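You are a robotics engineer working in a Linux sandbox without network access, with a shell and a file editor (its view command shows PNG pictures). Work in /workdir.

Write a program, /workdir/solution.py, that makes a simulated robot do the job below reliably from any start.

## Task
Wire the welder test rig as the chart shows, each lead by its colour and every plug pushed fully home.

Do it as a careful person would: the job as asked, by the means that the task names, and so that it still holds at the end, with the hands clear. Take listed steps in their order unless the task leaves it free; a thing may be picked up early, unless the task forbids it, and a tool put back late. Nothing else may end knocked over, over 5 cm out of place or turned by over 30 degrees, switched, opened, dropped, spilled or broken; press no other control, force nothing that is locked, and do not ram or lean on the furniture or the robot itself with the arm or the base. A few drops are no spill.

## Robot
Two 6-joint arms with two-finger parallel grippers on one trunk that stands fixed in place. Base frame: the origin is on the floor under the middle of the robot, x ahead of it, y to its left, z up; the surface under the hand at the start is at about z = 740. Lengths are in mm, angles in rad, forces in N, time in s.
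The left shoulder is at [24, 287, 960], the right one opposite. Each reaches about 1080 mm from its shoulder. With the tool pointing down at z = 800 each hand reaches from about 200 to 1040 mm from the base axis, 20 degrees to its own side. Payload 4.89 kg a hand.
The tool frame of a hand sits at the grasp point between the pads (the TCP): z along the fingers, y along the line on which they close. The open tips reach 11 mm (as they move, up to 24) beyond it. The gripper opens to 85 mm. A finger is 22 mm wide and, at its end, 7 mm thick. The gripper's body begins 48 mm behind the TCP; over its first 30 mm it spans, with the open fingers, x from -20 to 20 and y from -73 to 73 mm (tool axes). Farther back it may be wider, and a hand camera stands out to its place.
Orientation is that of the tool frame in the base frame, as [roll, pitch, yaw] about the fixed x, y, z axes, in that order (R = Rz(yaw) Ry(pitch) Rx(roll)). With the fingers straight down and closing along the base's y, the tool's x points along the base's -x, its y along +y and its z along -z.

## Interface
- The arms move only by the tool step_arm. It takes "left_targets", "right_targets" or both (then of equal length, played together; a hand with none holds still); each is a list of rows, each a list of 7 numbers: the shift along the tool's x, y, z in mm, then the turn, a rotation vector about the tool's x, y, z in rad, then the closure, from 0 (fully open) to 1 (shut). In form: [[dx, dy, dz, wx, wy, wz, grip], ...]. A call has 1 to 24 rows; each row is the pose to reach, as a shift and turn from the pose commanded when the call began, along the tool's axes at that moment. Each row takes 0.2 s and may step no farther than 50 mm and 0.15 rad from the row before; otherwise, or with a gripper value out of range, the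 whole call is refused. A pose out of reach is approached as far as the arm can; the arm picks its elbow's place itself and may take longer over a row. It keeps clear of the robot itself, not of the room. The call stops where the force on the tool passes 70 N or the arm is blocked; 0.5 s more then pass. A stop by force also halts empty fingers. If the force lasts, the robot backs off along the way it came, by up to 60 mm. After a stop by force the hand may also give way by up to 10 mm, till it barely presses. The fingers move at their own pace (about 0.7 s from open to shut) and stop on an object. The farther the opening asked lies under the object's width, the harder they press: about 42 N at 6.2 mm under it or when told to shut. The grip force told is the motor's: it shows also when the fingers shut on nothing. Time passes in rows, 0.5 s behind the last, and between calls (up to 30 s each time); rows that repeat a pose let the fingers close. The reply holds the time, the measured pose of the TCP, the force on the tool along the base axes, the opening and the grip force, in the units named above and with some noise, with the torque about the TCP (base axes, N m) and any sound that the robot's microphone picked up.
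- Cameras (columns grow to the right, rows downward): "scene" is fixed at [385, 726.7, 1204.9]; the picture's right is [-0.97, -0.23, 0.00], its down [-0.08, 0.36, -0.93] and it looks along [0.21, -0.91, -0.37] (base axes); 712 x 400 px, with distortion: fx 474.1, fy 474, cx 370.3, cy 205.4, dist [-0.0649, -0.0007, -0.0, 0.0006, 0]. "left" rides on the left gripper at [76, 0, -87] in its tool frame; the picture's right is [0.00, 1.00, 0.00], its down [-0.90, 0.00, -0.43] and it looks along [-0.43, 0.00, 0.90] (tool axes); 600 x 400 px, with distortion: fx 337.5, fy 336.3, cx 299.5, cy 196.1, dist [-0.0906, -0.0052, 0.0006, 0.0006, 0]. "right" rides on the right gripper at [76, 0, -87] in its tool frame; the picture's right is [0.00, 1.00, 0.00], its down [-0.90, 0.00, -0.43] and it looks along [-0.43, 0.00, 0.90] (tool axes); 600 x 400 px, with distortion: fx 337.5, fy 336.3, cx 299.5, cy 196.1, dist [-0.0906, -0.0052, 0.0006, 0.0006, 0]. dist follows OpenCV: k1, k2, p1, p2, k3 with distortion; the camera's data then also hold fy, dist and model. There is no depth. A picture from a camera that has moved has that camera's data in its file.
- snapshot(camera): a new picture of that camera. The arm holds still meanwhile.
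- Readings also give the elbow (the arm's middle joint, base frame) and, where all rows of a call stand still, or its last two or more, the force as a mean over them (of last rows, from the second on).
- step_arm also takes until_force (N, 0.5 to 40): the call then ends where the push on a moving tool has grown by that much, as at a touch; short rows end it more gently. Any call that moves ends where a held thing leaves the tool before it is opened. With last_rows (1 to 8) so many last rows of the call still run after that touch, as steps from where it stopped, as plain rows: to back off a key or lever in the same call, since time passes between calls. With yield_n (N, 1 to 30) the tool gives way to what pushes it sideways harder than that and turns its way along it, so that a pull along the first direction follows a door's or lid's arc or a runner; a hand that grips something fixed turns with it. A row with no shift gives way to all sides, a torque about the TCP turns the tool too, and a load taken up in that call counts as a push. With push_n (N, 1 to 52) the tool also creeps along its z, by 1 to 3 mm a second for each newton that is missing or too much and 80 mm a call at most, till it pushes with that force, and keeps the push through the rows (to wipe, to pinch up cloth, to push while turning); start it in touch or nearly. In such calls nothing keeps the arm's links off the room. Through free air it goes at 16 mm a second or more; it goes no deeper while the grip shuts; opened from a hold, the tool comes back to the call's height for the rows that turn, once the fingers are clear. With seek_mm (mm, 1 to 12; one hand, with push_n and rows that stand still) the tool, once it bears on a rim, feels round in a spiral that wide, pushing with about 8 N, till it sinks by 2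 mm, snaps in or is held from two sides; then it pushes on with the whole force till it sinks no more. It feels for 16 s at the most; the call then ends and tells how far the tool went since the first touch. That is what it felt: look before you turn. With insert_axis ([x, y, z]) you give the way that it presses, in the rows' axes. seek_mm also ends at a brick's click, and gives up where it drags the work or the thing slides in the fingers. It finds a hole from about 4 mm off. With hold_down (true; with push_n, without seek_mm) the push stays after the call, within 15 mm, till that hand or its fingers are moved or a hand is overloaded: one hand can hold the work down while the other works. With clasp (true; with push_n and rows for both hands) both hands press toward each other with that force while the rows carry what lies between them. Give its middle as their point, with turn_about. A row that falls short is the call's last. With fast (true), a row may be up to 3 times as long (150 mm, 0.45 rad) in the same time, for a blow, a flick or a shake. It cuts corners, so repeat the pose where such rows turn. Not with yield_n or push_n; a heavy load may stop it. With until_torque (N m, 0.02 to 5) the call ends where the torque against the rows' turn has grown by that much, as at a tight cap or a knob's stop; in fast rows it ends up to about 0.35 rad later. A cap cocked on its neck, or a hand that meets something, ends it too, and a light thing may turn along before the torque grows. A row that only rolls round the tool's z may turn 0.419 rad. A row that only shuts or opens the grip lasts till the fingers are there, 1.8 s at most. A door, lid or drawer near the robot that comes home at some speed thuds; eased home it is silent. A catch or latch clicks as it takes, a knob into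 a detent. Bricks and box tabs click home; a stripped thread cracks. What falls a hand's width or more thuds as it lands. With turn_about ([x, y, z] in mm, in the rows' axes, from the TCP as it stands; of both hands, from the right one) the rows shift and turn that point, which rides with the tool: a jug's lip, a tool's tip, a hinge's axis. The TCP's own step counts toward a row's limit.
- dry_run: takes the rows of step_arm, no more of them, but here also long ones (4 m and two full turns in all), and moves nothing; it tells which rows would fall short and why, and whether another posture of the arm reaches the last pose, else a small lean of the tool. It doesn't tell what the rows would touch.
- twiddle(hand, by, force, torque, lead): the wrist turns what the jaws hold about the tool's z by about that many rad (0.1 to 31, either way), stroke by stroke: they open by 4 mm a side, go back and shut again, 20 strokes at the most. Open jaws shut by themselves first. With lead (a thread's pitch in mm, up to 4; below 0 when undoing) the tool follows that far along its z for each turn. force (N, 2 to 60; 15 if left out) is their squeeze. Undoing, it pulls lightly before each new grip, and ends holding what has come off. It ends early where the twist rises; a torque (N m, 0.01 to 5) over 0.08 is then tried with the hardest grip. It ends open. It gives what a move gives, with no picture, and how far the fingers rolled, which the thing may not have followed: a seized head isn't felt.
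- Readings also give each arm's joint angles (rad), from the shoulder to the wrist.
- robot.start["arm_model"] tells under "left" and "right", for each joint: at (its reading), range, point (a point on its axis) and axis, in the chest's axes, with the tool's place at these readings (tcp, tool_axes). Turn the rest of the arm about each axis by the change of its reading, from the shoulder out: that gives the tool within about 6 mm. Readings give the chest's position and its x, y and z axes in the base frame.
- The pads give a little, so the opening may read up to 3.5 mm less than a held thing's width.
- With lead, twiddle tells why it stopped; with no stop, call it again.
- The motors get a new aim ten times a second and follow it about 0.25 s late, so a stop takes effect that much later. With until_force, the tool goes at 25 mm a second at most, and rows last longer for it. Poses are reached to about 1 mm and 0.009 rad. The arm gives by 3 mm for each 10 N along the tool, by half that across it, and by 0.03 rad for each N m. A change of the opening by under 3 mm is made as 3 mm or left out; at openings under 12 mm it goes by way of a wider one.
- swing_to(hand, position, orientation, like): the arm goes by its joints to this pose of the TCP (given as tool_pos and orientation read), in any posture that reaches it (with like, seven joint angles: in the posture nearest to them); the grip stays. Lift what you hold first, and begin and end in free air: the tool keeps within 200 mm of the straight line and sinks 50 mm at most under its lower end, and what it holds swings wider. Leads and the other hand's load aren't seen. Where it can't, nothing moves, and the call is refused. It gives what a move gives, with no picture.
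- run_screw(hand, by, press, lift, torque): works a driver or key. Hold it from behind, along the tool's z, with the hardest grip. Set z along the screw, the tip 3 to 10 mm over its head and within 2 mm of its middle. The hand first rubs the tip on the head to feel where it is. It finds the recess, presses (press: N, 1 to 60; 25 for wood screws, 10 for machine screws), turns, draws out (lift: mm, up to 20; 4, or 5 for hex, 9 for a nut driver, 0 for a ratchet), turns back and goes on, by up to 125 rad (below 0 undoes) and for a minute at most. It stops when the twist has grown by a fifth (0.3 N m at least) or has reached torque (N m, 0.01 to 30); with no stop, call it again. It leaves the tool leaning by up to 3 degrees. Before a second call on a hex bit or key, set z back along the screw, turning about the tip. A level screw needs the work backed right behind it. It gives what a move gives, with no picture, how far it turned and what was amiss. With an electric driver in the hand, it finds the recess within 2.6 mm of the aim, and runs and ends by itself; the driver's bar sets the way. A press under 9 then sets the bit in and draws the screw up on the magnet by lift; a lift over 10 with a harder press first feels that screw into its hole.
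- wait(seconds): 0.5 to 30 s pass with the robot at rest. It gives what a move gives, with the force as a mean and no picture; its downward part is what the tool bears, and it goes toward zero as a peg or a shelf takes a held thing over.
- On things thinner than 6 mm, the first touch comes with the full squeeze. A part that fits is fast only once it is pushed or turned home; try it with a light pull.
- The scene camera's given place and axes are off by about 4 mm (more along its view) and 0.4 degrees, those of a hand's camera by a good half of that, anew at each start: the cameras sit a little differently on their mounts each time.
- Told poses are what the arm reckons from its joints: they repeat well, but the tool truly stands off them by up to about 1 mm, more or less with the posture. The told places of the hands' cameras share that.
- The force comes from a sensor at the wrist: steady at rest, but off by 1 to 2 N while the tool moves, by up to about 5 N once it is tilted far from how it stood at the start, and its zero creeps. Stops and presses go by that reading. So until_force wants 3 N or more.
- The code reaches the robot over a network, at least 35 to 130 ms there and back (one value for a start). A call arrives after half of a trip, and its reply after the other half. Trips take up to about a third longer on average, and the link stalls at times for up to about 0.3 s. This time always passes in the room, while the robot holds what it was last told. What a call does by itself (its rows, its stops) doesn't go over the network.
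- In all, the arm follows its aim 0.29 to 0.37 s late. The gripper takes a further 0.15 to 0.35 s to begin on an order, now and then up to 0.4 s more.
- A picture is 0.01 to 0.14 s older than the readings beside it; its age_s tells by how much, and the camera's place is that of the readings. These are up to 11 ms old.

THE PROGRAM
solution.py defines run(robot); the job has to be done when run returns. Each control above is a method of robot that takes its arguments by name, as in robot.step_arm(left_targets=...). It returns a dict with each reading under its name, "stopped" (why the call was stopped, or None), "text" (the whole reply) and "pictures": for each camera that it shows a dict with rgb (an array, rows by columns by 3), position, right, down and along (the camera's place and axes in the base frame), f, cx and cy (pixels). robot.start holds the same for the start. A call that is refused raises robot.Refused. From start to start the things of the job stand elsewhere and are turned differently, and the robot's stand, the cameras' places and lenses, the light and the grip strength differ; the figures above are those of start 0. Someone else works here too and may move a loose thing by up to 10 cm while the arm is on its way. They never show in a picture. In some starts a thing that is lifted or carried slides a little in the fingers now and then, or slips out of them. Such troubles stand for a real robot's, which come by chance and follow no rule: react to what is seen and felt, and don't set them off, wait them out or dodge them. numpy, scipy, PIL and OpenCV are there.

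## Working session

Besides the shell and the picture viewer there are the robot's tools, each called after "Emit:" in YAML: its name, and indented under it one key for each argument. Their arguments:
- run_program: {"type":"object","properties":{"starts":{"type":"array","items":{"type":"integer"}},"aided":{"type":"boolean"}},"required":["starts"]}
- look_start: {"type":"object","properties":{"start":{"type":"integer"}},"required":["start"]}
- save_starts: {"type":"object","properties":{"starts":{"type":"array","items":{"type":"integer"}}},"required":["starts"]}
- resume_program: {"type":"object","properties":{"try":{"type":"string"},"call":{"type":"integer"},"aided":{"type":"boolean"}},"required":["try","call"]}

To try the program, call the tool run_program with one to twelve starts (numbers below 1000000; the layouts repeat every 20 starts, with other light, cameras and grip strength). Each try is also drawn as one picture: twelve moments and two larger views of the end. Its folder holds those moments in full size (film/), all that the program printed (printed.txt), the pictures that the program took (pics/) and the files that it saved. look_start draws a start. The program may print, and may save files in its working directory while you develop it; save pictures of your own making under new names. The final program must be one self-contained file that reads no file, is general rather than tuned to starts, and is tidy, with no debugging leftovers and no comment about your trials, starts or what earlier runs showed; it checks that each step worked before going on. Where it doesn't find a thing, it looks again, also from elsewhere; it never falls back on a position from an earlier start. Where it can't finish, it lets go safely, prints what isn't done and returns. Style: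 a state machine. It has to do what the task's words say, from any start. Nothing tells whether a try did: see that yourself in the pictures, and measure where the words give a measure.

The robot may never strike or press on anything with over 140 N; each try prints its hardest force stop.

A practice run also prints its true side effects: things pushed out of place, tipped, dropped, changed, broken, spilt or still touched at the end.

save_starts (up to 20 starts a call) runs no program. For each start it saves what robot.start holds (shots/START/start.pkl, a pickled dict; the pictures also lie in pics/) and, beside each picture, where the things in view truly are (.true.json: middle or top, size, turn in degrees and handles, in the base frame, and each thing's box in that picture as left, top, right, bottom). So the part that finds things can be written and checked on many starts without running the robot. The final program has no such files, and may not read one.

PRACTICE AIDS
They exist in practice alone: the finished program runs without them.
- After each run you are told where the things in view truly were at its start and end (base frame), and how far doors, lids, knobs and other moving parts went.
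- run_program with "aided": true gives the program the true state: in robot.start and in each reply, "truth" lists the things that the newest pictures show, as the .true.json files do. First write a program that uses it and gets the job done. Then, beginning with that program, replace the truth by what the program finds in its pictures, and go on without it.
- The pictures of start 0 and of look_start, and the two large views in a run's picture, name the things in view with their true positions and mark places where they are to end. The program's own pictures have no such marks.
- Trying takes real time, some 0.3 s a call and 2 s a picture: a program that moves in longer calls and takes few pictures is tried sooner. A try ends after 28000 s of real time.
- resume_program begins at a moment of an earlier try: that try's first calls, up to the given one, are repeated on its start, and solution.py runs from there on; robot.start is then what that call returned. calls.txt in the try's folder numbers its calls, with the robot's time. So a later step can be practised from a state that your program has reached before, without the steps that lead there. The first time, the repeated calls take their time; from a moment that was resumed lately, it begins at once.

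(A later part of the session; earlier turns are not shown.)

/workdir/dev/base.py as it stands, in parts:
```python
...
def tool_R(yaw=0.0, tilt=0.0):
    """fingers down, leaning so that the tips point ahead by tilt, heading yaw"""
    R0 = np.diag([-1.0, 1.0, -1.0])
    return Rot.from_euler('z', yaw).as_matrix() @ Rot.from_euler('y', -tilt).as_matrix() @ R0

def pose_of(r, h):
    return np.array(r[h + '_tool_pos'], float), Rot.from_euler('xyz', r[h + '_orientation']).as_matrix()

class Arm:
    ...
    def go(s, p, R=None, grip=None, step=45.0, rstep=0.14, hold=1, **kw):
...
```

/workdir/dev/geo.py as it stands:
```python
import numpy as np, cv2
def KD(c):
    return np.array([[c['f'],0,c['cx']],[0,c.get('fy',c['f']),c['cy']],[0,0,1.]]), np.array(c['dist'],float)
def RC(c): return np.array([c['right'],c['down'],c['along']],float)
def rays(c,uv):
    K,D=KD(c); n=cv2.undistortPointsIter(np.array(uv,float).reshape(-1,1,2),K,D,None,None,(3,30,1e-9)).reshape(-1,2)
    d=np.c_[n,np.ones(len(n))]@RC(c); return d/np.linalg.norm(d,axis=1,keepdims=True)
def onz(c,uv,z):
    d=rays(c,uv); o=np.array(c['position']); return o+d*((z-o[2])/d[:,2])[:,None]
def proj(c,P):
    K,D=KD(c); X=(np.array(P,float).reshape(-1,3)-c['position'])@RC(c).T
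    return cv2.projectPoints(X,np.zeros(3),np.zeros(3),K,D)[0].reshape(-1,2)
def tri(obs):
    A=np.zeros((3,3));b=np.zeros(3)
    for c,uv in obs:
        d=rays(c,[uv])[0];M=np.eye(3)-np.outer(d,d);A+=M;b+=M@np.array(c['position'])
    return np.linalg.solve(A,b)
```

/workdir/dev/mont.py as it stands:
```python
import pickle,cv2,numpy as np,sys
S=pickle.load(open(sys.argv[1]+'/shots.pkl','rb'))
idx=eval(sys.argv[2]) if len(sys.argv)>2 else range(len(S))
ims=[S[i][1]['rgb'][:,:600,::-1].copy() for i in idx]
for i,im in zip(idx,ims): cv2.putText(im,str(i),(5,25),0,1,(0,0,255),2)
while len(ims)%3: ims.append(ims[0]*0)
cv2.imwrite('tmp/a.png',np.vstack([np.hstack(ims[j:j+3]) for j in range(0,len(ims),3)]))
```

```bash
cd /workdir; head -42 runs/004_start0/printed.txt; python3 dev/mont.py runs/004_start0 "[1,2,3,4,5,6,7,8,9]"
```

```text
above 1.9 cmd [619.7 107.4 827.3] [619.4, 107.4, 827.8] [3.14, 0.262, 3.068] F [-0.2, -0.7, 0.3] T [0.11, -0.02, 0.01] w 31.6 0.1 []
   truth [([626.0, 107.0, 747.0], -94.0, 90), ([621.0, 21.0, 747.0], -94.0, 90)]
near 3.3 cmd [619.7 107.4 775.3] [619.4, 107.6, 775.5] [3.14, 0.262, 3.068] F [0.1, -0.6, 0.0] T [0.07, 0.02, 0.02] w 31.6 0.0 []
   truth [([626.0, 107.0, 747.0], -94.0, 90), ([621.0, 21.0, 747.0], -94.0, 90)]
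down 4.7 cmd [619.7 107.4 774.3] [619.2, 107.3, 774.5] [3.14, 0.262, 3.068] F [0.3, -0.6, 0.1] T [0.08, 0.06, 0.02] w 31.6 0.1 []
down 6.1 cmd [619.7 107.4 773.3] [619.2, 107.4, 773.4] [3.14, 0.262, 3.068] F [0.3, -1.1, 0.0] T [0.16, 0.04, 0.04] w 31.6 0.0 []
down 7.4 cmd [619.7 107.4 772.3] [619.3, 107.4, 772.5] [3.14, 0.262, 3.068] F [-0.1, -1.1, -0.1] T [0.16, -0.01, 0.03] w 31.6 0.2 []
down 8.7 cmd [619.7 107.4 771.3] [619.3, 107.4, 771.3] [3.14, 0.262, 3.068] F [0.2, -0.8, 0.0] T [0.11, 0.03, 0.02] w 31.6 0.2 []
down 10.0 cmd [619.7 107.4 770.3] [619.5, 107.3, 770.4] [3.14, 0.262, 3.068] F [-0.1, -0.4, 0.0] T [0.06, 0.0, 0.02] w 31.6 0.1 []
down 11.3 cmd [619.7 107.4 769.3] [619.4, 107.3, 769.2] [3.14, 0.262, 3.068] F [0.1, -0.8, -0.1] T [0.11, 0.02, 0.04] w 31.6 0.1 []
down 12.7 cmd [619.7 107.4 768.3] [619.2, 107.5, 768.2] [3.14, 0.262, 3.068] F [0.0, -0.9, -0.1] T [0.13, 0.0, 0.03] w 31.6 0.1 []
down 14.0 cmd [619.7 107.4 767.3] [619.1, 107.3, 767.3] [3.14, 0.262, 3.068] F [0.3, -0.4, -0.2] T [0.06, 0.02, 0.03] w 31.6 0.1 []
down 15.3 cmd [619.7 107.4 766.3] [619.1, 107.4, 766.1] [3.14, 0.262, 3.068] F [0.2, -0.5, -0.3] T [0.07, 0.01, 0.02] w 31.6 0.1 []
down 16.6 cmd [619.7 107.4 765.3] [619.2, 107.3, 765.7] [3.14, 0.262, 3.068] F [0.2, -0.5, 0.4] T [0.06, -0.01, 0.02] w 31.6 0.1 []
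down 18.0 cmd [619.7 107.4 764.3] [619.2, 107.3, 765.6] [3.142, 0.262, 3.068] F [0.3, -0.3, 2.3] T [0.04, 0.04, 0.03] w 31.6 0.0 []
down 19.3 cmd [619.7 107.4 763.3] [619.2, 107.3, 765.6] [3.142, 0.262, 3.068] F [-0.9, 0.2, 7.0] T [0.05, 0.07, 0.01] w 31.6 0.3 []
up 20.6 cmd [619.7 107.4 765.8] [619.1, 107.3, 765.7] [3.14, 0.262, 3.068] F [0.5, -0.6, 0.4] T [0.08, 0.02, 0.04] w 31.6 0.0 []
   truth [([626.0, 107.0, 747.0], -94.0, 90), ([621.0, 21.0, 747.0], -94.0, 90)]
shut 22.8 cmd [619.7 107.4 765.8] [619.0, 107.1, 766.4] [3.142, 0.262, 3.068] F [-0.7, -0.3, 3.1] T [0.02, 0.02, 0.0] w 14.8 41.8 []
   truth [([626.0, 107.0, 748.0], -94.0, 90), ([621.0, 21.0, 747.0], -94.0, 90)]
off [-3.88228568e-01  6.17654636e-15  1.90511113e+01]
lift 24.0 cmd [619.7 107.4 805.8] [619.2, 107.5, 805.4] [3.14, 0.262, 3.068] F [0.4, -0.7, -0.6] T [0.11, 0.03, 0.01] w 14.8 41.5 []
   truth [([626.0, 107.0, 787.0], -94.0, 90), ([621.0, 21.0, 747.0], -94.0, 90)]
hover 25.4 cmd [640.9 194.  798.6] [640.6, 194.2, 798.0] [-3.14, 0.262, -3.141] F [0.1, -0.9, -0.5] T [0.12, -0.02, 0.02] w 14.8 42.2 []
   truth [([648.0, 194.0, 779.0], -90.0, 90), ([628.0, 18.0, 748.0], -106.0, 90)]
hover 26.7 cmd [655.9 194.  798.6] [655.2, 194.0, 798.3] [-3.14, 0.262, -3.141] F [-0.3, -0.6, -0.4] T [0.05, -0.04, 0.01] w 14.8 41.9 []
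   truth [([663.0, 194.0, 780.0], -90.0, 90), ([627.0, 18.0, 748.0], -106.0, 90)]
   truth [([663.0, 194.0, 780.0], -90.0, 90), ([627.0, 18.0, 748.0], -106.0, 90)]
in -3 28.2 cmd [657.9 194.  798.6] [657.4, 193.5, 798.3] [-3.14, 0.262, -3.141] F [-0.3, -0.3, -0.4] T [0.05, -0.04, -0.02] w 14.8 41.7 []
in -2 29.5 cmd [658.9 194.  798.6] [658.3, 193.8, 798.4] [-3.14, 0.262, -3.141] F [-0.2, -0.8, -0.4] T [0.1, -0.03, 0.01] w 14.8 42.1 []
in -1 30.8 cmd [659.9 194.  798.6] [659.3, 194.2, 798.1] [-3.14, 0.262, -3.141] F [-0.3, -0.9, -0.3] T [0.1, -0.03, 0.03] w 14.8 41.7 []
in 0 32.1 cmd [660.9 194.  798.6] [660.2, 194.3, 798.1] [-3.14, 0.262, -3.141] F [-0.2, -0.6, -0.4] T [0.06, -0.02, 0.01] w 14.8 41.5 []
in 1 33.5 cmd [661.9 194.  798.6] [660.3, 194.3, 798.1] [-3.14, 0.26, -3.141] F [-2.8, -1.1, -0.1] T [0.08, 0.0, 0.01] w 14.8 42.1 []
in 2 34.8 cmd [662.9 194.  798.6] [660.3, 194.1, 798.2] [-3.141, 0.257, -3.14] F [-7.1, 0.8, 0.8] T [0.13, 0.03, 0.08] w 14.8 42.1 []
in 3 36.1 cmd [663.9 194.  798.6] [660.4, 194.1, 798.2] [-3.141, 0.255, -3.14] F [-9.9, 0.9, 1.1] T [0.11, 0.12, 0.07] w 14.8 41.4 []
in 4 37.4 cmd [664.9 194.  798.6] [660.6, 194.1, 798.0] [3.141, 0.252, -3.142] F [-12.4, 1.1, 0.7] T [0.06, 0.18, 0.06] w 14.8 42.2 []
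in 5 38.8 cmd [665.9 194.  798.6] [660.7, 194.3, 797.8] [3.141, 0.25, -3.142] F [-16.0, 0.3, 1.4] T [0.09, 0.21, 0.05] w 14.8 41.9 []
in 6 40.1 cmd [666.9 194.  798.6] [660.9, 194.3, 797.3] [-3.142, 0.246, 3.141] F [-18.5, 0.3, 1.1] T [0.06, 0.26, 0.03] w 14.8 42.0 []
in 7 41.4 cmd [667.9 194.  798.6] [661.3, 194.2, 797.4] [3.14, 0.243, -3.14] F [-21.4, 1.9, 0.9] T [0.16, 0.36, 0.13] w 14.8 41.1 []
in 8 42.7 cmd [668.9 194.  798.6] [661.4, 194.2, 797.3] [3.14, 0.244, -3.14] F [-23.3, 2.1, 2.7] T [0.15, 0.25, 0.13] w 14.8 41.6 []
in 9 44.1 cmd [669.9 194.  798.6] [661.8, 194.0, 797.1] [3.14, 0.241, -3.142] F [-25.0, 1.8, 1.8] T [0.1, 0.31, 0.11] w 14.8 41.2 []
in 10 45.4 cmd [670.9 194.  798.6] [662.3, 194.0, 796.6] [3.141, 0.237, 3.141] F [-27.2, 1.0, 2.0] T [0.13, 0.36, 0.09] w 14.8 41.8 []
```

View /workdir/tmp/a.png

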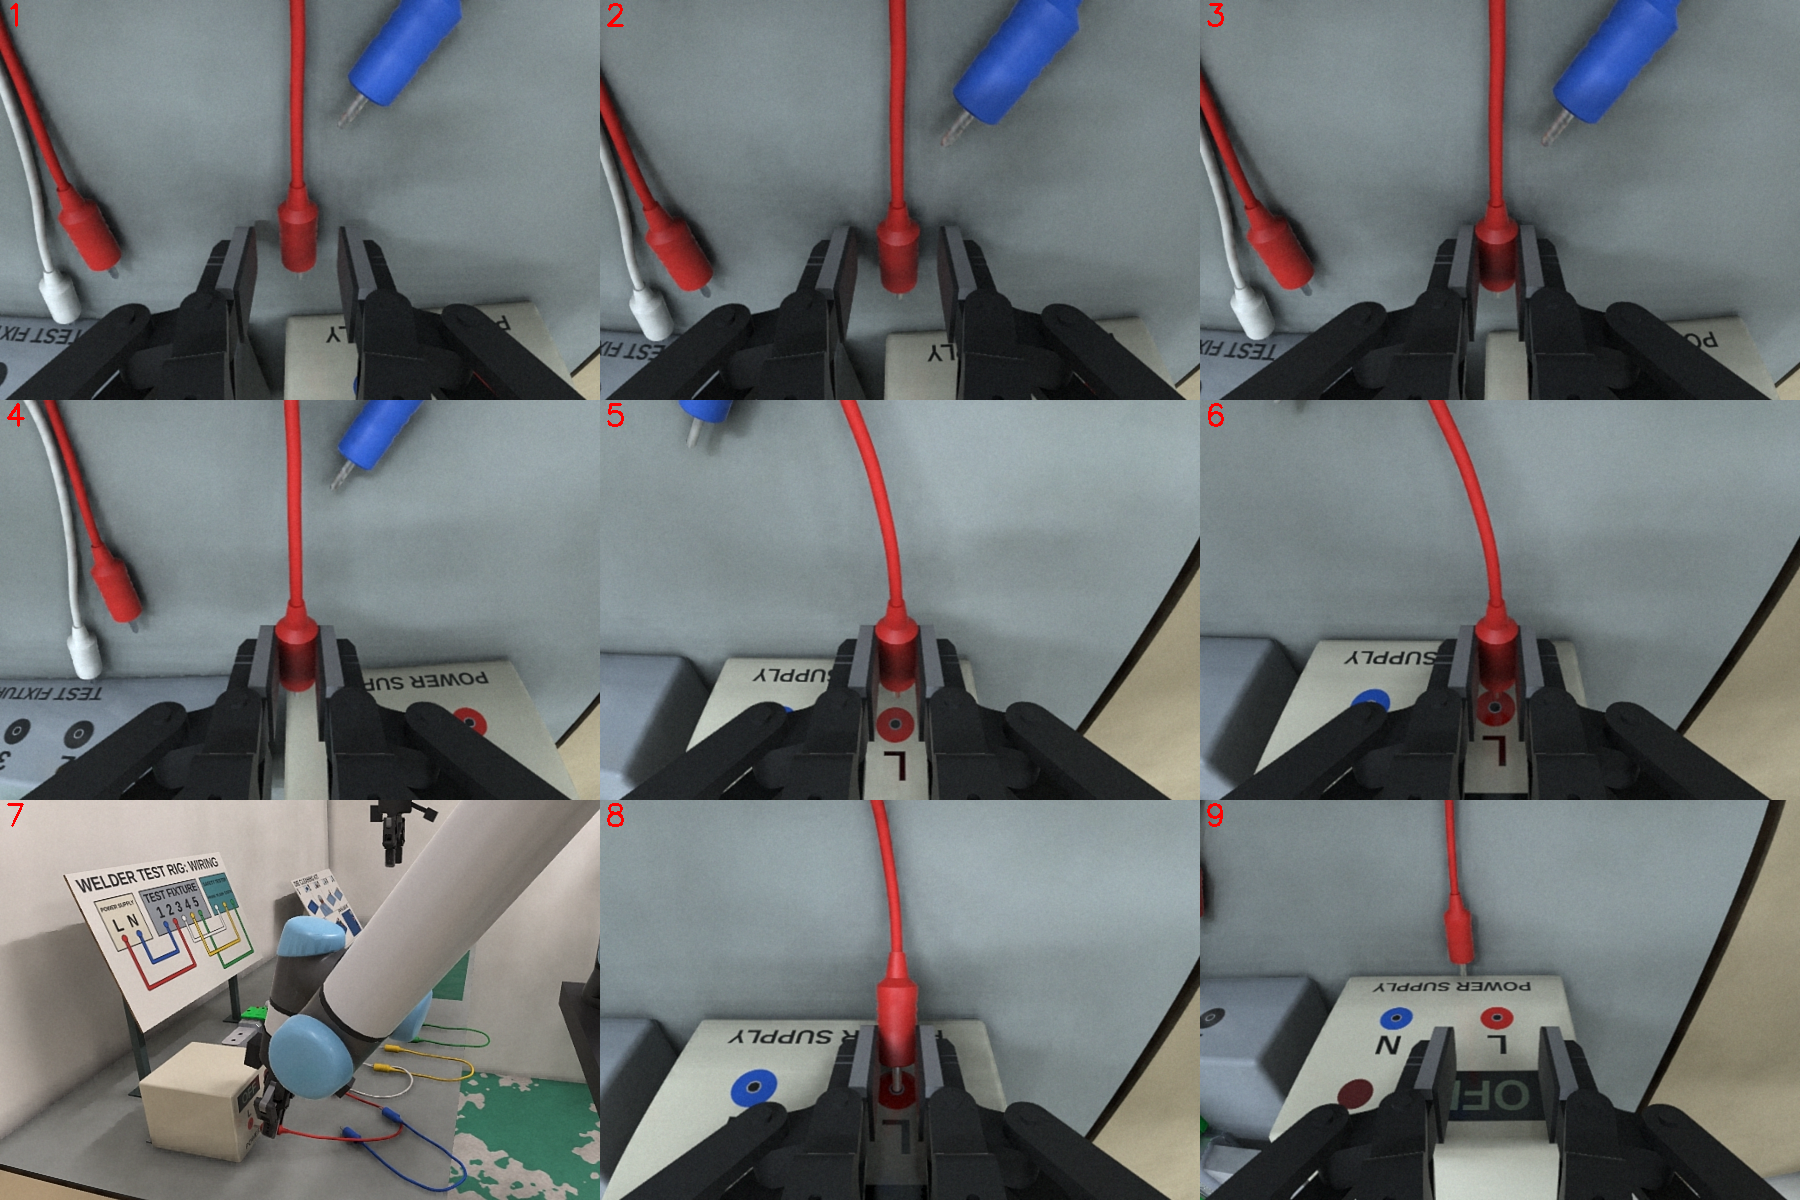

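```bash
cd /workdir; sed -n 20,34p runs/004_start0/calls.txt; cat dev/base.py > solution.py; cat >> solution.py <<'EOF'

def run(robot):
    L = Arm(robot, 'left'); L.grip = 1.0
    shots = []
    def snap(h):
        r = robot.snapshot(camera=h)
        shots.append((h, r['pictures'][h], L.p.copy(), L.R.copy()))
        if 'truth' in r: print('   truth', [(t['centre'], t.get('yaw'), t.get('tilt')) for t in r['truth'] if t['name']=='red test plug'])
        return r
    def show(tag, r):
        extra = [l for l in r['text'].split('\n') if not l.startswith(('left_', 'right_', 'chest', 'time', 'left joints'))]
        print(tag, r['time_s'], 'cmd', np.round(L.p, 1), r['left_tool_pos'], r['left_orientation'], 'F', r['left_contact_force'], 'T', r['left_wrist_torque'], 'w', r['left_gripper_width'], r['left_finger_force'], extra)
    show('start', robot.start)
    L.p = np.array([655.9, 194, 798.6]); L.R = tool_R(0, np.radians(15))
    show('near', L.go(L.p + [4, 0, 0]))
    a = [float(x) for x in L.R.T @ [1, 0, 0]]
    r = robot.step_arm(left_targets=[[0, 0, 0, 0, 0, 0, 1.0]] * 3, push_n=20, seek_mm=4, insert_axis=a)
    show('seek', r); snap('left')
    r = robot.wait(seconds=0.5); show('wait', r)
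    L.p, L.R = pose_of(r, 'left')
    for k in range(10):
        r = L.go(L.p + [1, 0, 0], hold=2); show('in %d' % k, r)
        if r['left_contact_force'][0] < -30 or r['stopped']: break
    snap('left')
    show('open', L.go(L.p, grip=1-32/85, hold=4))
    show('back', L.go(L.p + [-20, 0, 60])); snap('left')
    L.go([670, 194, 930], tool_R(0, -0.1)); snap('left')
    pickle.dump(shots, open('shots.pkl', 'wb'))
EOF
```

```text
20 22.9 s snapshot
21 24.0 s step_arm
22 24.1 s snapshot
23 25.4 s step_arm
24 25.5 s snapshot
25 26.7 s step_arm
26 26.8 s snapshot
27 26.8 s snapshot
28 28.2 s step_arm
29 29.5 s step_arm
30 30.8 s step_arm
31 32.1 s step_arm
32 33.5 s step_arm
33 34.8 s step_arm
34 36.1 s step_arm
```

Emit:
resume_program:
  try: "runs/004_start0"
  call: 25
  aided: true

```text
start 0: the program ran to its end; ended at 56 s after 20 calls; force stops 0; side effects: none; picture: runs/005_start0/film.png
truly, at the start (base frame, mm): red test lead middle [516.0, 72.0, 743.0]; red test plug middle [626.0, 107.0, 747.0], turned -94.0 degrees; red test plug middle [621.0, 21.0, 747.0], turned -94.0 degrees; blue test lead middle [442.0, 167.0, 743.0]; blue test plug middle [556.0, 140.0, 747.0], turned -125.0 degrees; blue test plug middle [506.0, 70.0, 748.0], turned -125.0 degrees; green test lead middle [412.0, -265.0, 742.0]; green test plug middle [517.0, -216.0, 747.0], turned -87.0 degrees; green test plug middle [522.0, -301.0, 747.0], turned -87.0 degrees; white test lead middle [550.0, -34.0, 745.0]; white test plug middle [666.0, -21.0, 747.0], turned -109.0 degrees; white test plug middle [638.0, -103.0, 747.0], turned -109.0 degrees; yellow test lead middle [445.0, -115.0, 743.0]; yellow test plug middle [555.0, -77.0, 747.0], turned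 -93.0 degrees; yellow test plug middle [551.0, -163.0, 747.0], turned -93.0 degrees
truly, at the end (base frame, mm): red test lead middle [557.0, 127.0, 753.0]; red test plug middle [682.0, 193.0, 782.0], turned -90.0 degrees; red test plug middle [628.0, 16.0, 748.0], turned -116.0 degrees; blue test lead middle [447.0, 171.0, 743.0]; blue test plug middle [556.0, 140.0, 748.0], turned -125.0 degrees; blue test plug middle [525.0, 95.0, 748.0], turned -113.0 degrees; green test lead middle [412.0, -265.0, 742.0]; green test plug middle [517.0, -216.0, 747.0], turned -87.0 degrees; green test plug middle [522.0, -301.0, 747.0], turned -87.0 degrees; white test lead middle [550.0, -34.0, 745.0]; white test plug middle [666.0, -21.0, 747.0], turned -109.0 degrees; white test plug middle [638.0, -103.0, 747.0], turned -109.0 degrees; yellow test lead middle [445.0, -115.0, 743.0]; yellow test plug middle [555.0, -77.0, 747.0], turned -93.0 degrees; yellow test plug middle [551.0, -163.0, 747.0], turned -93.0 degrees
98.6] [659.3, 194.1, 798.4] [-3.14, 0.262, 3.141] F [-0.6, -0.7, -0.6] T [0.08, -0.08, 0.01] w 14.8 41.4 []
seek 34.0 cmd [659.9 194.  798.6] [676.3, 192.9, 802.5] [-3.14, 0.169, 3.138] F [-1.5, -1.0, 0.2] T [0.04, 0.08, 0.02] w 14.8 41.4 ['the left tool went since the first touch: [16.0, -0.9, 4.2]', 'heard: snap', 'stopped in row 3 (left hand): it sank and bears again, or is held from two sides; the commanded pose is now the measured one']
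   truth [([682.0, 193.0, 782.0], -90.0, 90), ([628.0, 16.0, 748.0], -116.0, 90)]
wait 35.2 cmd [659.9 194.  798.6] [676.3, 192.9, 802.5] [-3.139, 0.171, 3.138] F [-0.2, -0.3, 0.3] T [0.02, 0.01, 0.03] w 14.8 41.7 []
in 0 36.5 cmd [677.3 192.9 802.5] [676.3, 193.0, 802.5] [-3.14, 0.169, 3.137] F [-3.0, -0.6, 0.9] T [0.0, 0.02, -0.01] w 14.8 41.6 []
in 1 37.8 cmd [678.3 192.9 802.5] [676.3, 193.0, 802.6] [-3.14, 0.168, 3.137] F [-5.7, -1.3, 1.6] T [0.02, 0.04, 0.0] w 14.8 42.0 []
in 2 39.1 cmd [679.3 192.9 802.5] [676.4, 192.9, 802.6] [3.141, 0.166, 3.138] F [-10.0, 1.3, 4.5] T [0.04, 0.04, 0.04] w 14.8 42.5 []
in 3 40.5 cmd [680.3 192.9 802.5] [676.5, 192.9, 802.6] [3.141, 0.162, 3.138] F [-12.3, 1.0, 5.5] T [0.03, 0.11, 0.07] w 14.8 42.2 []
in 4 41.8 cmd [681.3 192.9 802.5] [676.5, 192.9, 802.7] [-3.142, 0.16, 3.14] F [-15.1, 0.2, 5.7] T [0.06, 0.15, 0.1] w 14.8 42.0 []
in 5 43.1 cmd [682.3 192.9 802.5] [676.6, 192.9, 802.7] [-3.142, 0.159, 3.14] F [-18.2, -0.3, 6.5] T [0.06, 0.18, 0.1] w 14.8 41.7 []
in 6 44.5 cmd [683.3 192.9 802.5] [676.7, 192.8, 802.7] [3.14, 0.154, 3.14] F [-21.9, 2.1, 7.1] T [0.1, 0.28, 0.13] w 14.8 41.5 []
in 7 45.8 cmd [684.3 192.9 802.5] [676.9, 192.9, 802.5] [3.14, 0.152, 3.14] F [-24.9, 1.9, 7.7] T [0.09, 0.33, 0.16] w 14.8 41.7 []
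in 8 47.1 cmd [685.3 192.9 802.5] [677.1, 192.9, 802.6] [3.14, 0.148, 3.14] F [-27.3, 1.6, 8.5] T [0.06, 0.44, 0.14] w 14.8 42.3 []
in 9 48.4 cmd [686.3 192.9 802.5] [677.4, 192.9, 802.7] [3.139, 0.145, 3.14] F [-29.7, 1.1, 8.6] T [0.06, 0.47, 0.16] w 14.8 42.0 []
   truth [([682.0, 193.0, 782.0], -90.0, 90), ([628.0, 16.0, 748.0], -116.0, 90)]
open 51.5 cmd [686.3 192.9 802.5] [677.6, 193.0, 802.9] [3.14, 0.144, 3.14] F [0.2, 0.0, 0.2] T [0.0, 0.01, -0.01] w 32.5 0.1 []
back 53.7 cmd [666.3 192.9 862.5] [666.8, 193.5, 861.7] [-3.14, 0.171, 3.14] F [0.2, -0.5, -0.4] T [0.08, 0.02, -0.01] w 32.5 0.0 []
   truth [([682.0, 193.0, 782.0], -90.0, 90), ([628.0, 16.0, 748.0], -116.0, 90)]
   truth [([682.0, 193.0, 782.0], -90.0, 90), ([628.0, 16.0, 748.0], -116.0, 90)]
```

```bash
cd /workdir; head -3 runs/005_start0/printed.txt; python3 dev/mont.py runs/005_start0 "[0,2,3]"
```

```text
start 26.7 cmd [655.3 194.1 798.3] [655.3, 194.1, 798.3] [-3.14, 0.262, 3.141] F [-0.3, -0.6, -0.4] T [0.05, -0.04, 0.01] w 14.8 41.3 []
near 27.8 cmd [659.9 194.  798.6] [659.3, 194.1, 798.4] [-3.14, 0.262, 3.141] F [-0.6, -0.7, -0.6] T [0.08, -0.08, 0.01] w 14.8 41.4 []
seek 34.0 cmd [659.9 194.  798.6] [676.3, 192.9, 802.5] [-3.14, 0.169, 3.138] F [-1.5, -1.0, 0.2] T [0.04, 0.08, 0.02] w 14.8 41.4 ['the left tool went since the first touch: [16.0, -0.9, 4.2]', 'heard: snap', 'stopped in row 3 (left hand): it sank and bears again, or is held from two sides; the commanded pose is now the measured one']
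```

View /workdir/tmp/a.png

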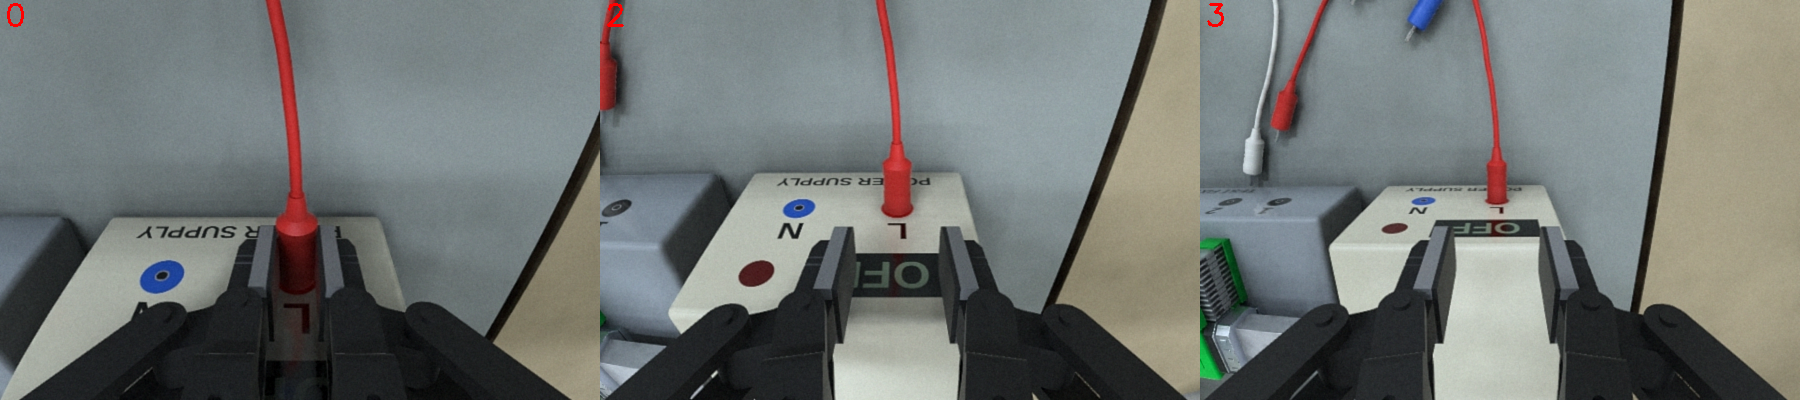

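```bash
cd /workdir; cat dev/base.py > solution.py; cat >> solution.py <<'EOF'

def run(robot):
    L = Arm(robot, 'left'); L.grip = 1.0
    def show(tag, r):
        extra = [l for l in r['text'].split('\n') if not l.startswith(('left_', 'right_', 'chest', 'time', 'left joints'))]
        print(tag, 'cmd', np.round(L.p, 1), r['left_tool_pos'], r['left_orientation'][1], 'F', r['left_contact_force'], extra)
    L.p = np.array([655.9, 194, 798.6]); L.R = tool_R(0, np.radians(15))
    c = np.array([660.9, 193, 801.0])
    for ax in (1, 2):
        for o in (-2.5, -2, -1.5, -1, -0.5, 0, 0.5, 1, 1.5, 2, 2.5):
            q = c.copy(); q[ax] += o
            L.go(q + [-3, 0, 0])
            r = L.go(q + [2.5, 0, 0], step=2, hold=2)
            show('%d %.1f' % (ax, o), r)
            L.go(q + [-3, 0, 0], step=3)
    L.go(c + [-3, 0, 0])
    for k in range(0, 24):
        r = L.go(c + [k, 0, 0], hold=2); show('in %d' % k, r)
        if r['left_contact_force'][0] < -24 or r['stopped']: break
    for k in range(k, 0, -1):
        r = L.go(c + [k, 0, 0], hold=2); show('out %d' % k, r)
EOF
```

```text
(no output)
```

Emit:
resume_program:
  try: "runs/004_start0"
  call: 25

```text
start 0: the program ran to its end; ended at 179 s after 112 calls; force stops 0; side effects: tr red a is still touched; picture: runs/006_start0/film.png
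truly, at the start (base frame, mm): red test lead middle [516.0, 72.0, 743.0]; red test plug middle [626.0, 107.0, 747.0], turned -94.0 degrees; red test plug middle [621.0, 21.0, 747.0], turned -94.0 degrees; blue test lead middle [442.0, 167.0, 743.0]; blue test plug middle [556.0, 140.0, 747.0], turned -125.0 degrees; blue test plug middle [506.0, 70.0, 748.0], turned -125.0 degrees; green test lead middle [412.0, -265.0, 742.0]; green test plug middle [517.0, -216.0, 747.0], turned -87.0 degrees; green test plug middle [522.0, -301.0, 747.0], turned -87.0 degrees; white test lead middle [550.0, -34.0, 745.0]; white test plug middle [666.0, -21.0, 747.0], turned -109.0 degrees; white test plug middle [638.0, -103.0, 747.0], turned -109.0 degrees; yellow test lead middle [445.0, -115.0, 743.0]; yellow test plug middle [555.0, -77.0, 747.0], turned -93.0 degrees; yellow test plug middle [551.0, -163.0, 747.0], turned -93.0 degrees
truly, at the end (base frame, mm): red test lead middle [550.0, 129.0, 751.0]; red test plug middle [668.0, 193.0, 780.0], turned -90.0 degrees; red test plug middle [629.0, 17.0, 748.0], turned -118.0 degrees; blue test lead middle [447.0, 171.0, 743.0]; blue test plug middle [556.0, 140.0, 748.0], turned -125.0 degrees; blue test plug middle [525.0, 95.0, 748.0], turned -114.0 degrees; green test lead middle [412.0, -265.0, 742.0]; green test plug middle [517.0, -216.0, 747.0], turned -87.0 degrees; green test plug middle [522.0, -301.0, 747.0], turned -87.0 degrees; white test lead middle [550.0, -34.0, 745.0]; white test plug middle [666.0, -21.0, 747.0], turned -109.0 degrees; white test plug middle [638.0, -103.0, 747.0], turned -109.0 degrees; yellow test lead middle [445.0, -115.0, 743.0]; yellow test plug middle [555.0, -77.0, 747.0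], turned -93.0 degrees; yellow test plug middle [551.0, -163.0, 747.0], turned -93.0 degrees
] 0.251 F [-15.3, -0.4, 4.4] []
in 15 cmd [675.9 193.  801. ] [670.3, 192.9, 801.2] 0.251 F [-15.8, -0.2, 4.7] []
in 16 cmd [676.9 193.  801. ] [671.2, 193.0, 801.3] 0.248 F [-17.4, -1.0, 4.5] []
in 17 cmd [677.9 193.  801. ] [672.4, 193.0, 801.4] 0.248 F [-17.8, -0.8, 4.8] []
in 18 cmd [678.9 193.  801. ] [673.1, 193.0, 801.6] 0.248 F [-19.8, -0.9, 7.0] []
in 19 cmd [679.9 193.  801. ] [673.9, 193.0, 801.7] 0.248 F [-20.6, -0.5, 7.5] ['heard: snap']
in 20 cmd [680.9 193.  801. ] [675.1, 192.8, 801.7] 0.248 F [-20.1, 1.1, 7.5] []
in 21 cmd [681.9 193.  801. ] [675.3, 192.9, 801.8] 0.245 F [-22.0, -0.6, 8.0] []
in 22 cmd [682.9 193.  801. ] [675.5, 192.8, 801.9] 0.241 F [-25.4, 0.9, 9.1] []
out 22 cmd [682.9 193.  801. ] [675.6, 192.8, 801.9] 0.243 F [-24.9, 1.1, 9.1] []
out 21 cmd [681.9 193.  801. ] [675.6, 192.8, 801.9] 0.243 F [-22.8, 1.6, 8.3] []
out 20 cmd [680.9 193.  801. ] [675.6, 192.8, 801.9] 0.246 F [-19.3, -0.4, 7.3] []
out 19 cmd [679.9 193.  801. ] [675.6, 192.8, 801.9] 0.25 F [-16.6, 0.0, 7.0] []
out 18 cmd [678.9 193.  801. ] [675.5, 192.8, 801.9] 0.251 F [-14.1, 0.0, 6.2] []
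out 17 cmd [677.9 193.  801. ] [675.5, 192.8, 801.9] 0.254 F [-11.2, 0.7, 5.7] []
out 16 cmd [676.9 193.  801. ] [675.4, 192.9, 801.9] 0.257 F [-7.6, -1.4, 4.9] []
out 15 cmd [675.9 193.  801. ] [675.3, 192.9, 801.8] 0.26 F [-4.7, -1.2, 4.3] []
out 14 cmd [674.9 193.  801. ] [675.3, 192.8, 801.8] 0.264 F [-2.0, -0.8, 3.7] []
out 13 cmd [673.9 193.  801. ] [675.2, 192.8, 801.8] 0.266 F [0.9, -0.6, 2.7] []
out 12 cmd [672.9 193.  801. ] [675.1, 192.9, 801.8] 0.271 F [4.6, -2.6, 2.4] []
out 11 cmd [671.9 193.  801. ] [675.1, 192.9, 801.7] 0.272 F [8.3, -2.6, 1.7] []
out 10 cmd [670.9 193.  801. ] [675.0, 192.9, 801.7] 0.276 F [11.2, -2.5, 1.5] []
out 9 cmd [669.9 193.  801. ] [674.6, 192.9, 801.7] 0.277 F [13.4, -2.0, 1.0] []
out 8 cmd [668.9 193.  801. ] [673.2, 192.9, 802.2] 0.277 F [13.0, -1.1, 0.9] []
out 7 cmd [667.9 193.  801. ] [672.5, 193.0, 801.9] 0.277 F [12.9, -1.4, 1.2] []
out 6 cmd [666.9 193.  801. ] [668.5, 192.8, 802.0] 0.272 F [5.1, -1.9, 2.0] []
out 5 cmd [665.9 193.  801. ] [666.8, 192.9, 801.8] 0.269 F [3.9, -2.4, 0.7] []
out 4 cmd [664.9 193.  801. ] [665.3, 193.0, 801.7] 0.267 F [1.8, -2.7, 1.5] []
out 3 cmd [663.9 193.  801. ] [663.0, 192.8, 801.3] 0.262 F [-2.9, -0.7, 1.6] ['heard: pop']
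out 2 cmd [662.9 193.  801. ] [662.6, 192.8, 800.8] 0.262 F [-0.3, -0.7, 0.3] []
out 1 cmd [661.9 193.  801. ] [661.3, 192.7, 800.7] 0.262 F [-0.3, -0.7, -0.2] []
```

```bash
cd /workdir; head -37 runs/006_start0/printed.txt
```

```text
1 -2.5 cmd [663.4 190.5 801. ] [660.3, 190.3, 800.4] 0.255 F [-9.8, -1.7, 1.2] []
1 -2.0 cmd [663.4 191.  801. ] [661.3, 191.5, 800.3] 0.258 F [-6.2, 1.6, 0.1] []
1 -1.5 cmd [663.4 191.5 801. ] [661.5, 191.7, 800.2] 0.258 F [-6.1, 1.6, 0.8] []
1 -1.0 cmd [663.4 192.  801. ] [663.1, 192.6, 800.5] 0.262 F [-2.0, 1.9, 0.0] []
1 -0.5 cmd [663.4 192.5 801. ] [663.0, 192.7, 800.4] 0.262 F [-0.7, 0.5, 0.3] []
1 0.0 cmd [663.4 193.  801. ] [662.8, 192.8, 800.2] 0.262 F [-0.4, -1.0, 0.2] []
1 0.5 cmd [663.4 193.5 801. ] [662.9, 193.0, 800.4] 0.262 F [-1.2, -2.6, -0.3] []
1 1.0 cmd [663.4 194.  801. ] [662.4, 193.6, 800.3] 0.262 F [-1.6, -2.9, 0.1] []
1 1.5 cmd [663.4 194.5 801. ] [661.4, 193.9, 800.1] 0.258 F [-4.1, -2.4, -0.2] []
1 2.0 cmd [663.4 195.  801. ] [661.5, 193.8, 800.2] 0.258 F [-4.6, -3.1, 0.0] []
1 2.5 cmd [663.4 195.5 801. ] [660.5, 195.6, 800.1] 0.255 F [-9.2, 0.1, 0.9] []
2 -2.5 cmd [663.4 193.  798.5] [660.4, 192.8, 797.6] 0.255 F [-8.2, 0.4, 0.9] []
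2 -2.0 cmd [663.4 193.  799. ] [661.0, 192.7, 798.9] 0.258 F [-4.9, -1.3, 1.0] []
2 -1.5 cmd [663.4 193.  799.5] [661.0, 193.1, 799.3] 0.258 F [-5.6, -1.2, 1.3] []
2 -1.0 cmd [663.4 193.  800. ] [662.5, 193.3, 800.0] 0.264 F [-0.2, -2.0, 1.0] []
2 -0.5 cmd [663.4 193.  800.5] [662.7, 192.9, 800.0] 0.262 F [-0.3, -0.5, -0.6] []
2 0.0 cmd [663.4 193.  801. ] [662.7, 193.0, 800.5] 0.262 F [0.2, -0.6, 0.1] []
2 0.5 cmd [663.4 193.  801.5] [662.4, 192.9, 801.1] 0.26 F [-0.5, -1.1, -1.7] []
2 1.0 cmd [663.4 193.  802. ] [662.7, 193.0, 801.1] 0.26 F [-0.7, -1.0, -2.1] []
2 1.5 cmd [663.4 193.  802.5] [662.6, 192.9, 801.6] 0.26 F [-0.6, -0.6, -1.9] []
2 2.0 cmd [663.4 193.  803. ] [662.1, 192.8, 802.0] 0.258 F [-2.7, -1.0, -1.4] []
2 2.5 cmd [663.4 193.  803.5] [661.7, 192.7, 802.2] 0.258 F [-2.6, -0.9, -1.4] []
in 0 cmd [660.9 193.  801. ] [659.9, 192.9, 801.0] 0.262 F [-0.3, -0.8, -0.3] []
in 1 cmd [661.9 193.  801. ] [660.8, 193.1, 800.9] 0.262 F [0.0, -1.0, -0.6] []
in 2 cmd [662.9 193.  801. ] [661.7, 193.2, 801.0] 0.262 F [-0.5, -0.8, -0.5] []
in 3 cmd [663.9 193.  801. ] [662.8, 193.3, 801.2] 0.265 F [-1.1, -1.9, 1.8] []
in 4 cmd [664.9 193.  801. ] [663.9, 192.9, 801.3] 0.263 F [-2.8, -1.8, 2.3] []
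in 5 cmd [665.9 193.  801. ] [664.3, 192.9, 801.3] 0.263 F [-3.4, -1.5, 2.2] []
in 6 cmd [666.9 193.  801. ] [665.1, 193.2, 801.5] 0.262 F [-4.8, -1.8, 2.0] []
in 7 cmd [667.9 193.  801. ] [666.6, 193.1, 801.2] 0.262 F [-3.6, -1.4, 1.4] []
in 8 cmd [668.9 193.  801. ] [667.6, 192.9, 801.2] 0.262 F [-3.7, -1.3, 2.3] []
in 9 cmd [669.9 193.  801. ] [668.0, 192.9, 801.2] 0.262 F [-5.9, -1.8, 2.3] []
in 10 cmd [670.9 193.  801. ] [668.4, 192.9, 801.4] 0.26 F [-6.5, -1.6, 2.5] []
in 11 cmd [671.9 193.  801. ] [669.0, 193.0, 801.3] 0.258 F [-9.0, 0.0, 2.8] []
in 12 cmd [672.9 193.  801. ] [669.6, 192.8, 801.3] 0.257 F [-11.1, -0.3, 3.3] []
in 13 cmd [673.9 193.  801. ] [670.0, 192.8, 801.2] 0.255 F [-12.0, -0.4, 3.7] []
in 14 cmd [674.9 193.  801. ] [670.3, 192.9, 801.2] 0.251 F [-15.3, -0.4, 4.4] []
```

```bash
cd /workdir
cat dev/base.py > solution.py; cat >> solution.py <<'EOF'

def run(robot):
    L, Q = Arm(robot, 'left'), Arm(robot, 'right')
    shots = []
    def snap(a):
        r = robot.snapshot(camera=a.h)
        shots.append((a.h, r['pictures'][a.h], a.p.copy(), a.R.copy(), r.get('truth')))
    Q.go([480, -280, 1000], tool_R(0, 0.55))
    L.go([480, 200, 1000], tool_R(0, 0.55))
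    snap(L); snap(Q)
    L.go([560, 150, 1000], tool_R(-0.25, 1.2)); snap(L)
    Q.go([560, -220, 1000], tool_R(0.25, 1.2)); snap(Q)
    Q.go([640, -240, 1000], tool_R(0, 0.0))
    L.go([640, 160, 1000], tool_R(0, 0.0))
    snap(L); snap(Q)
    pickle.dump(shots, open('shots.pkl', 'wb'))
EOF
```

```text
(no output)
```

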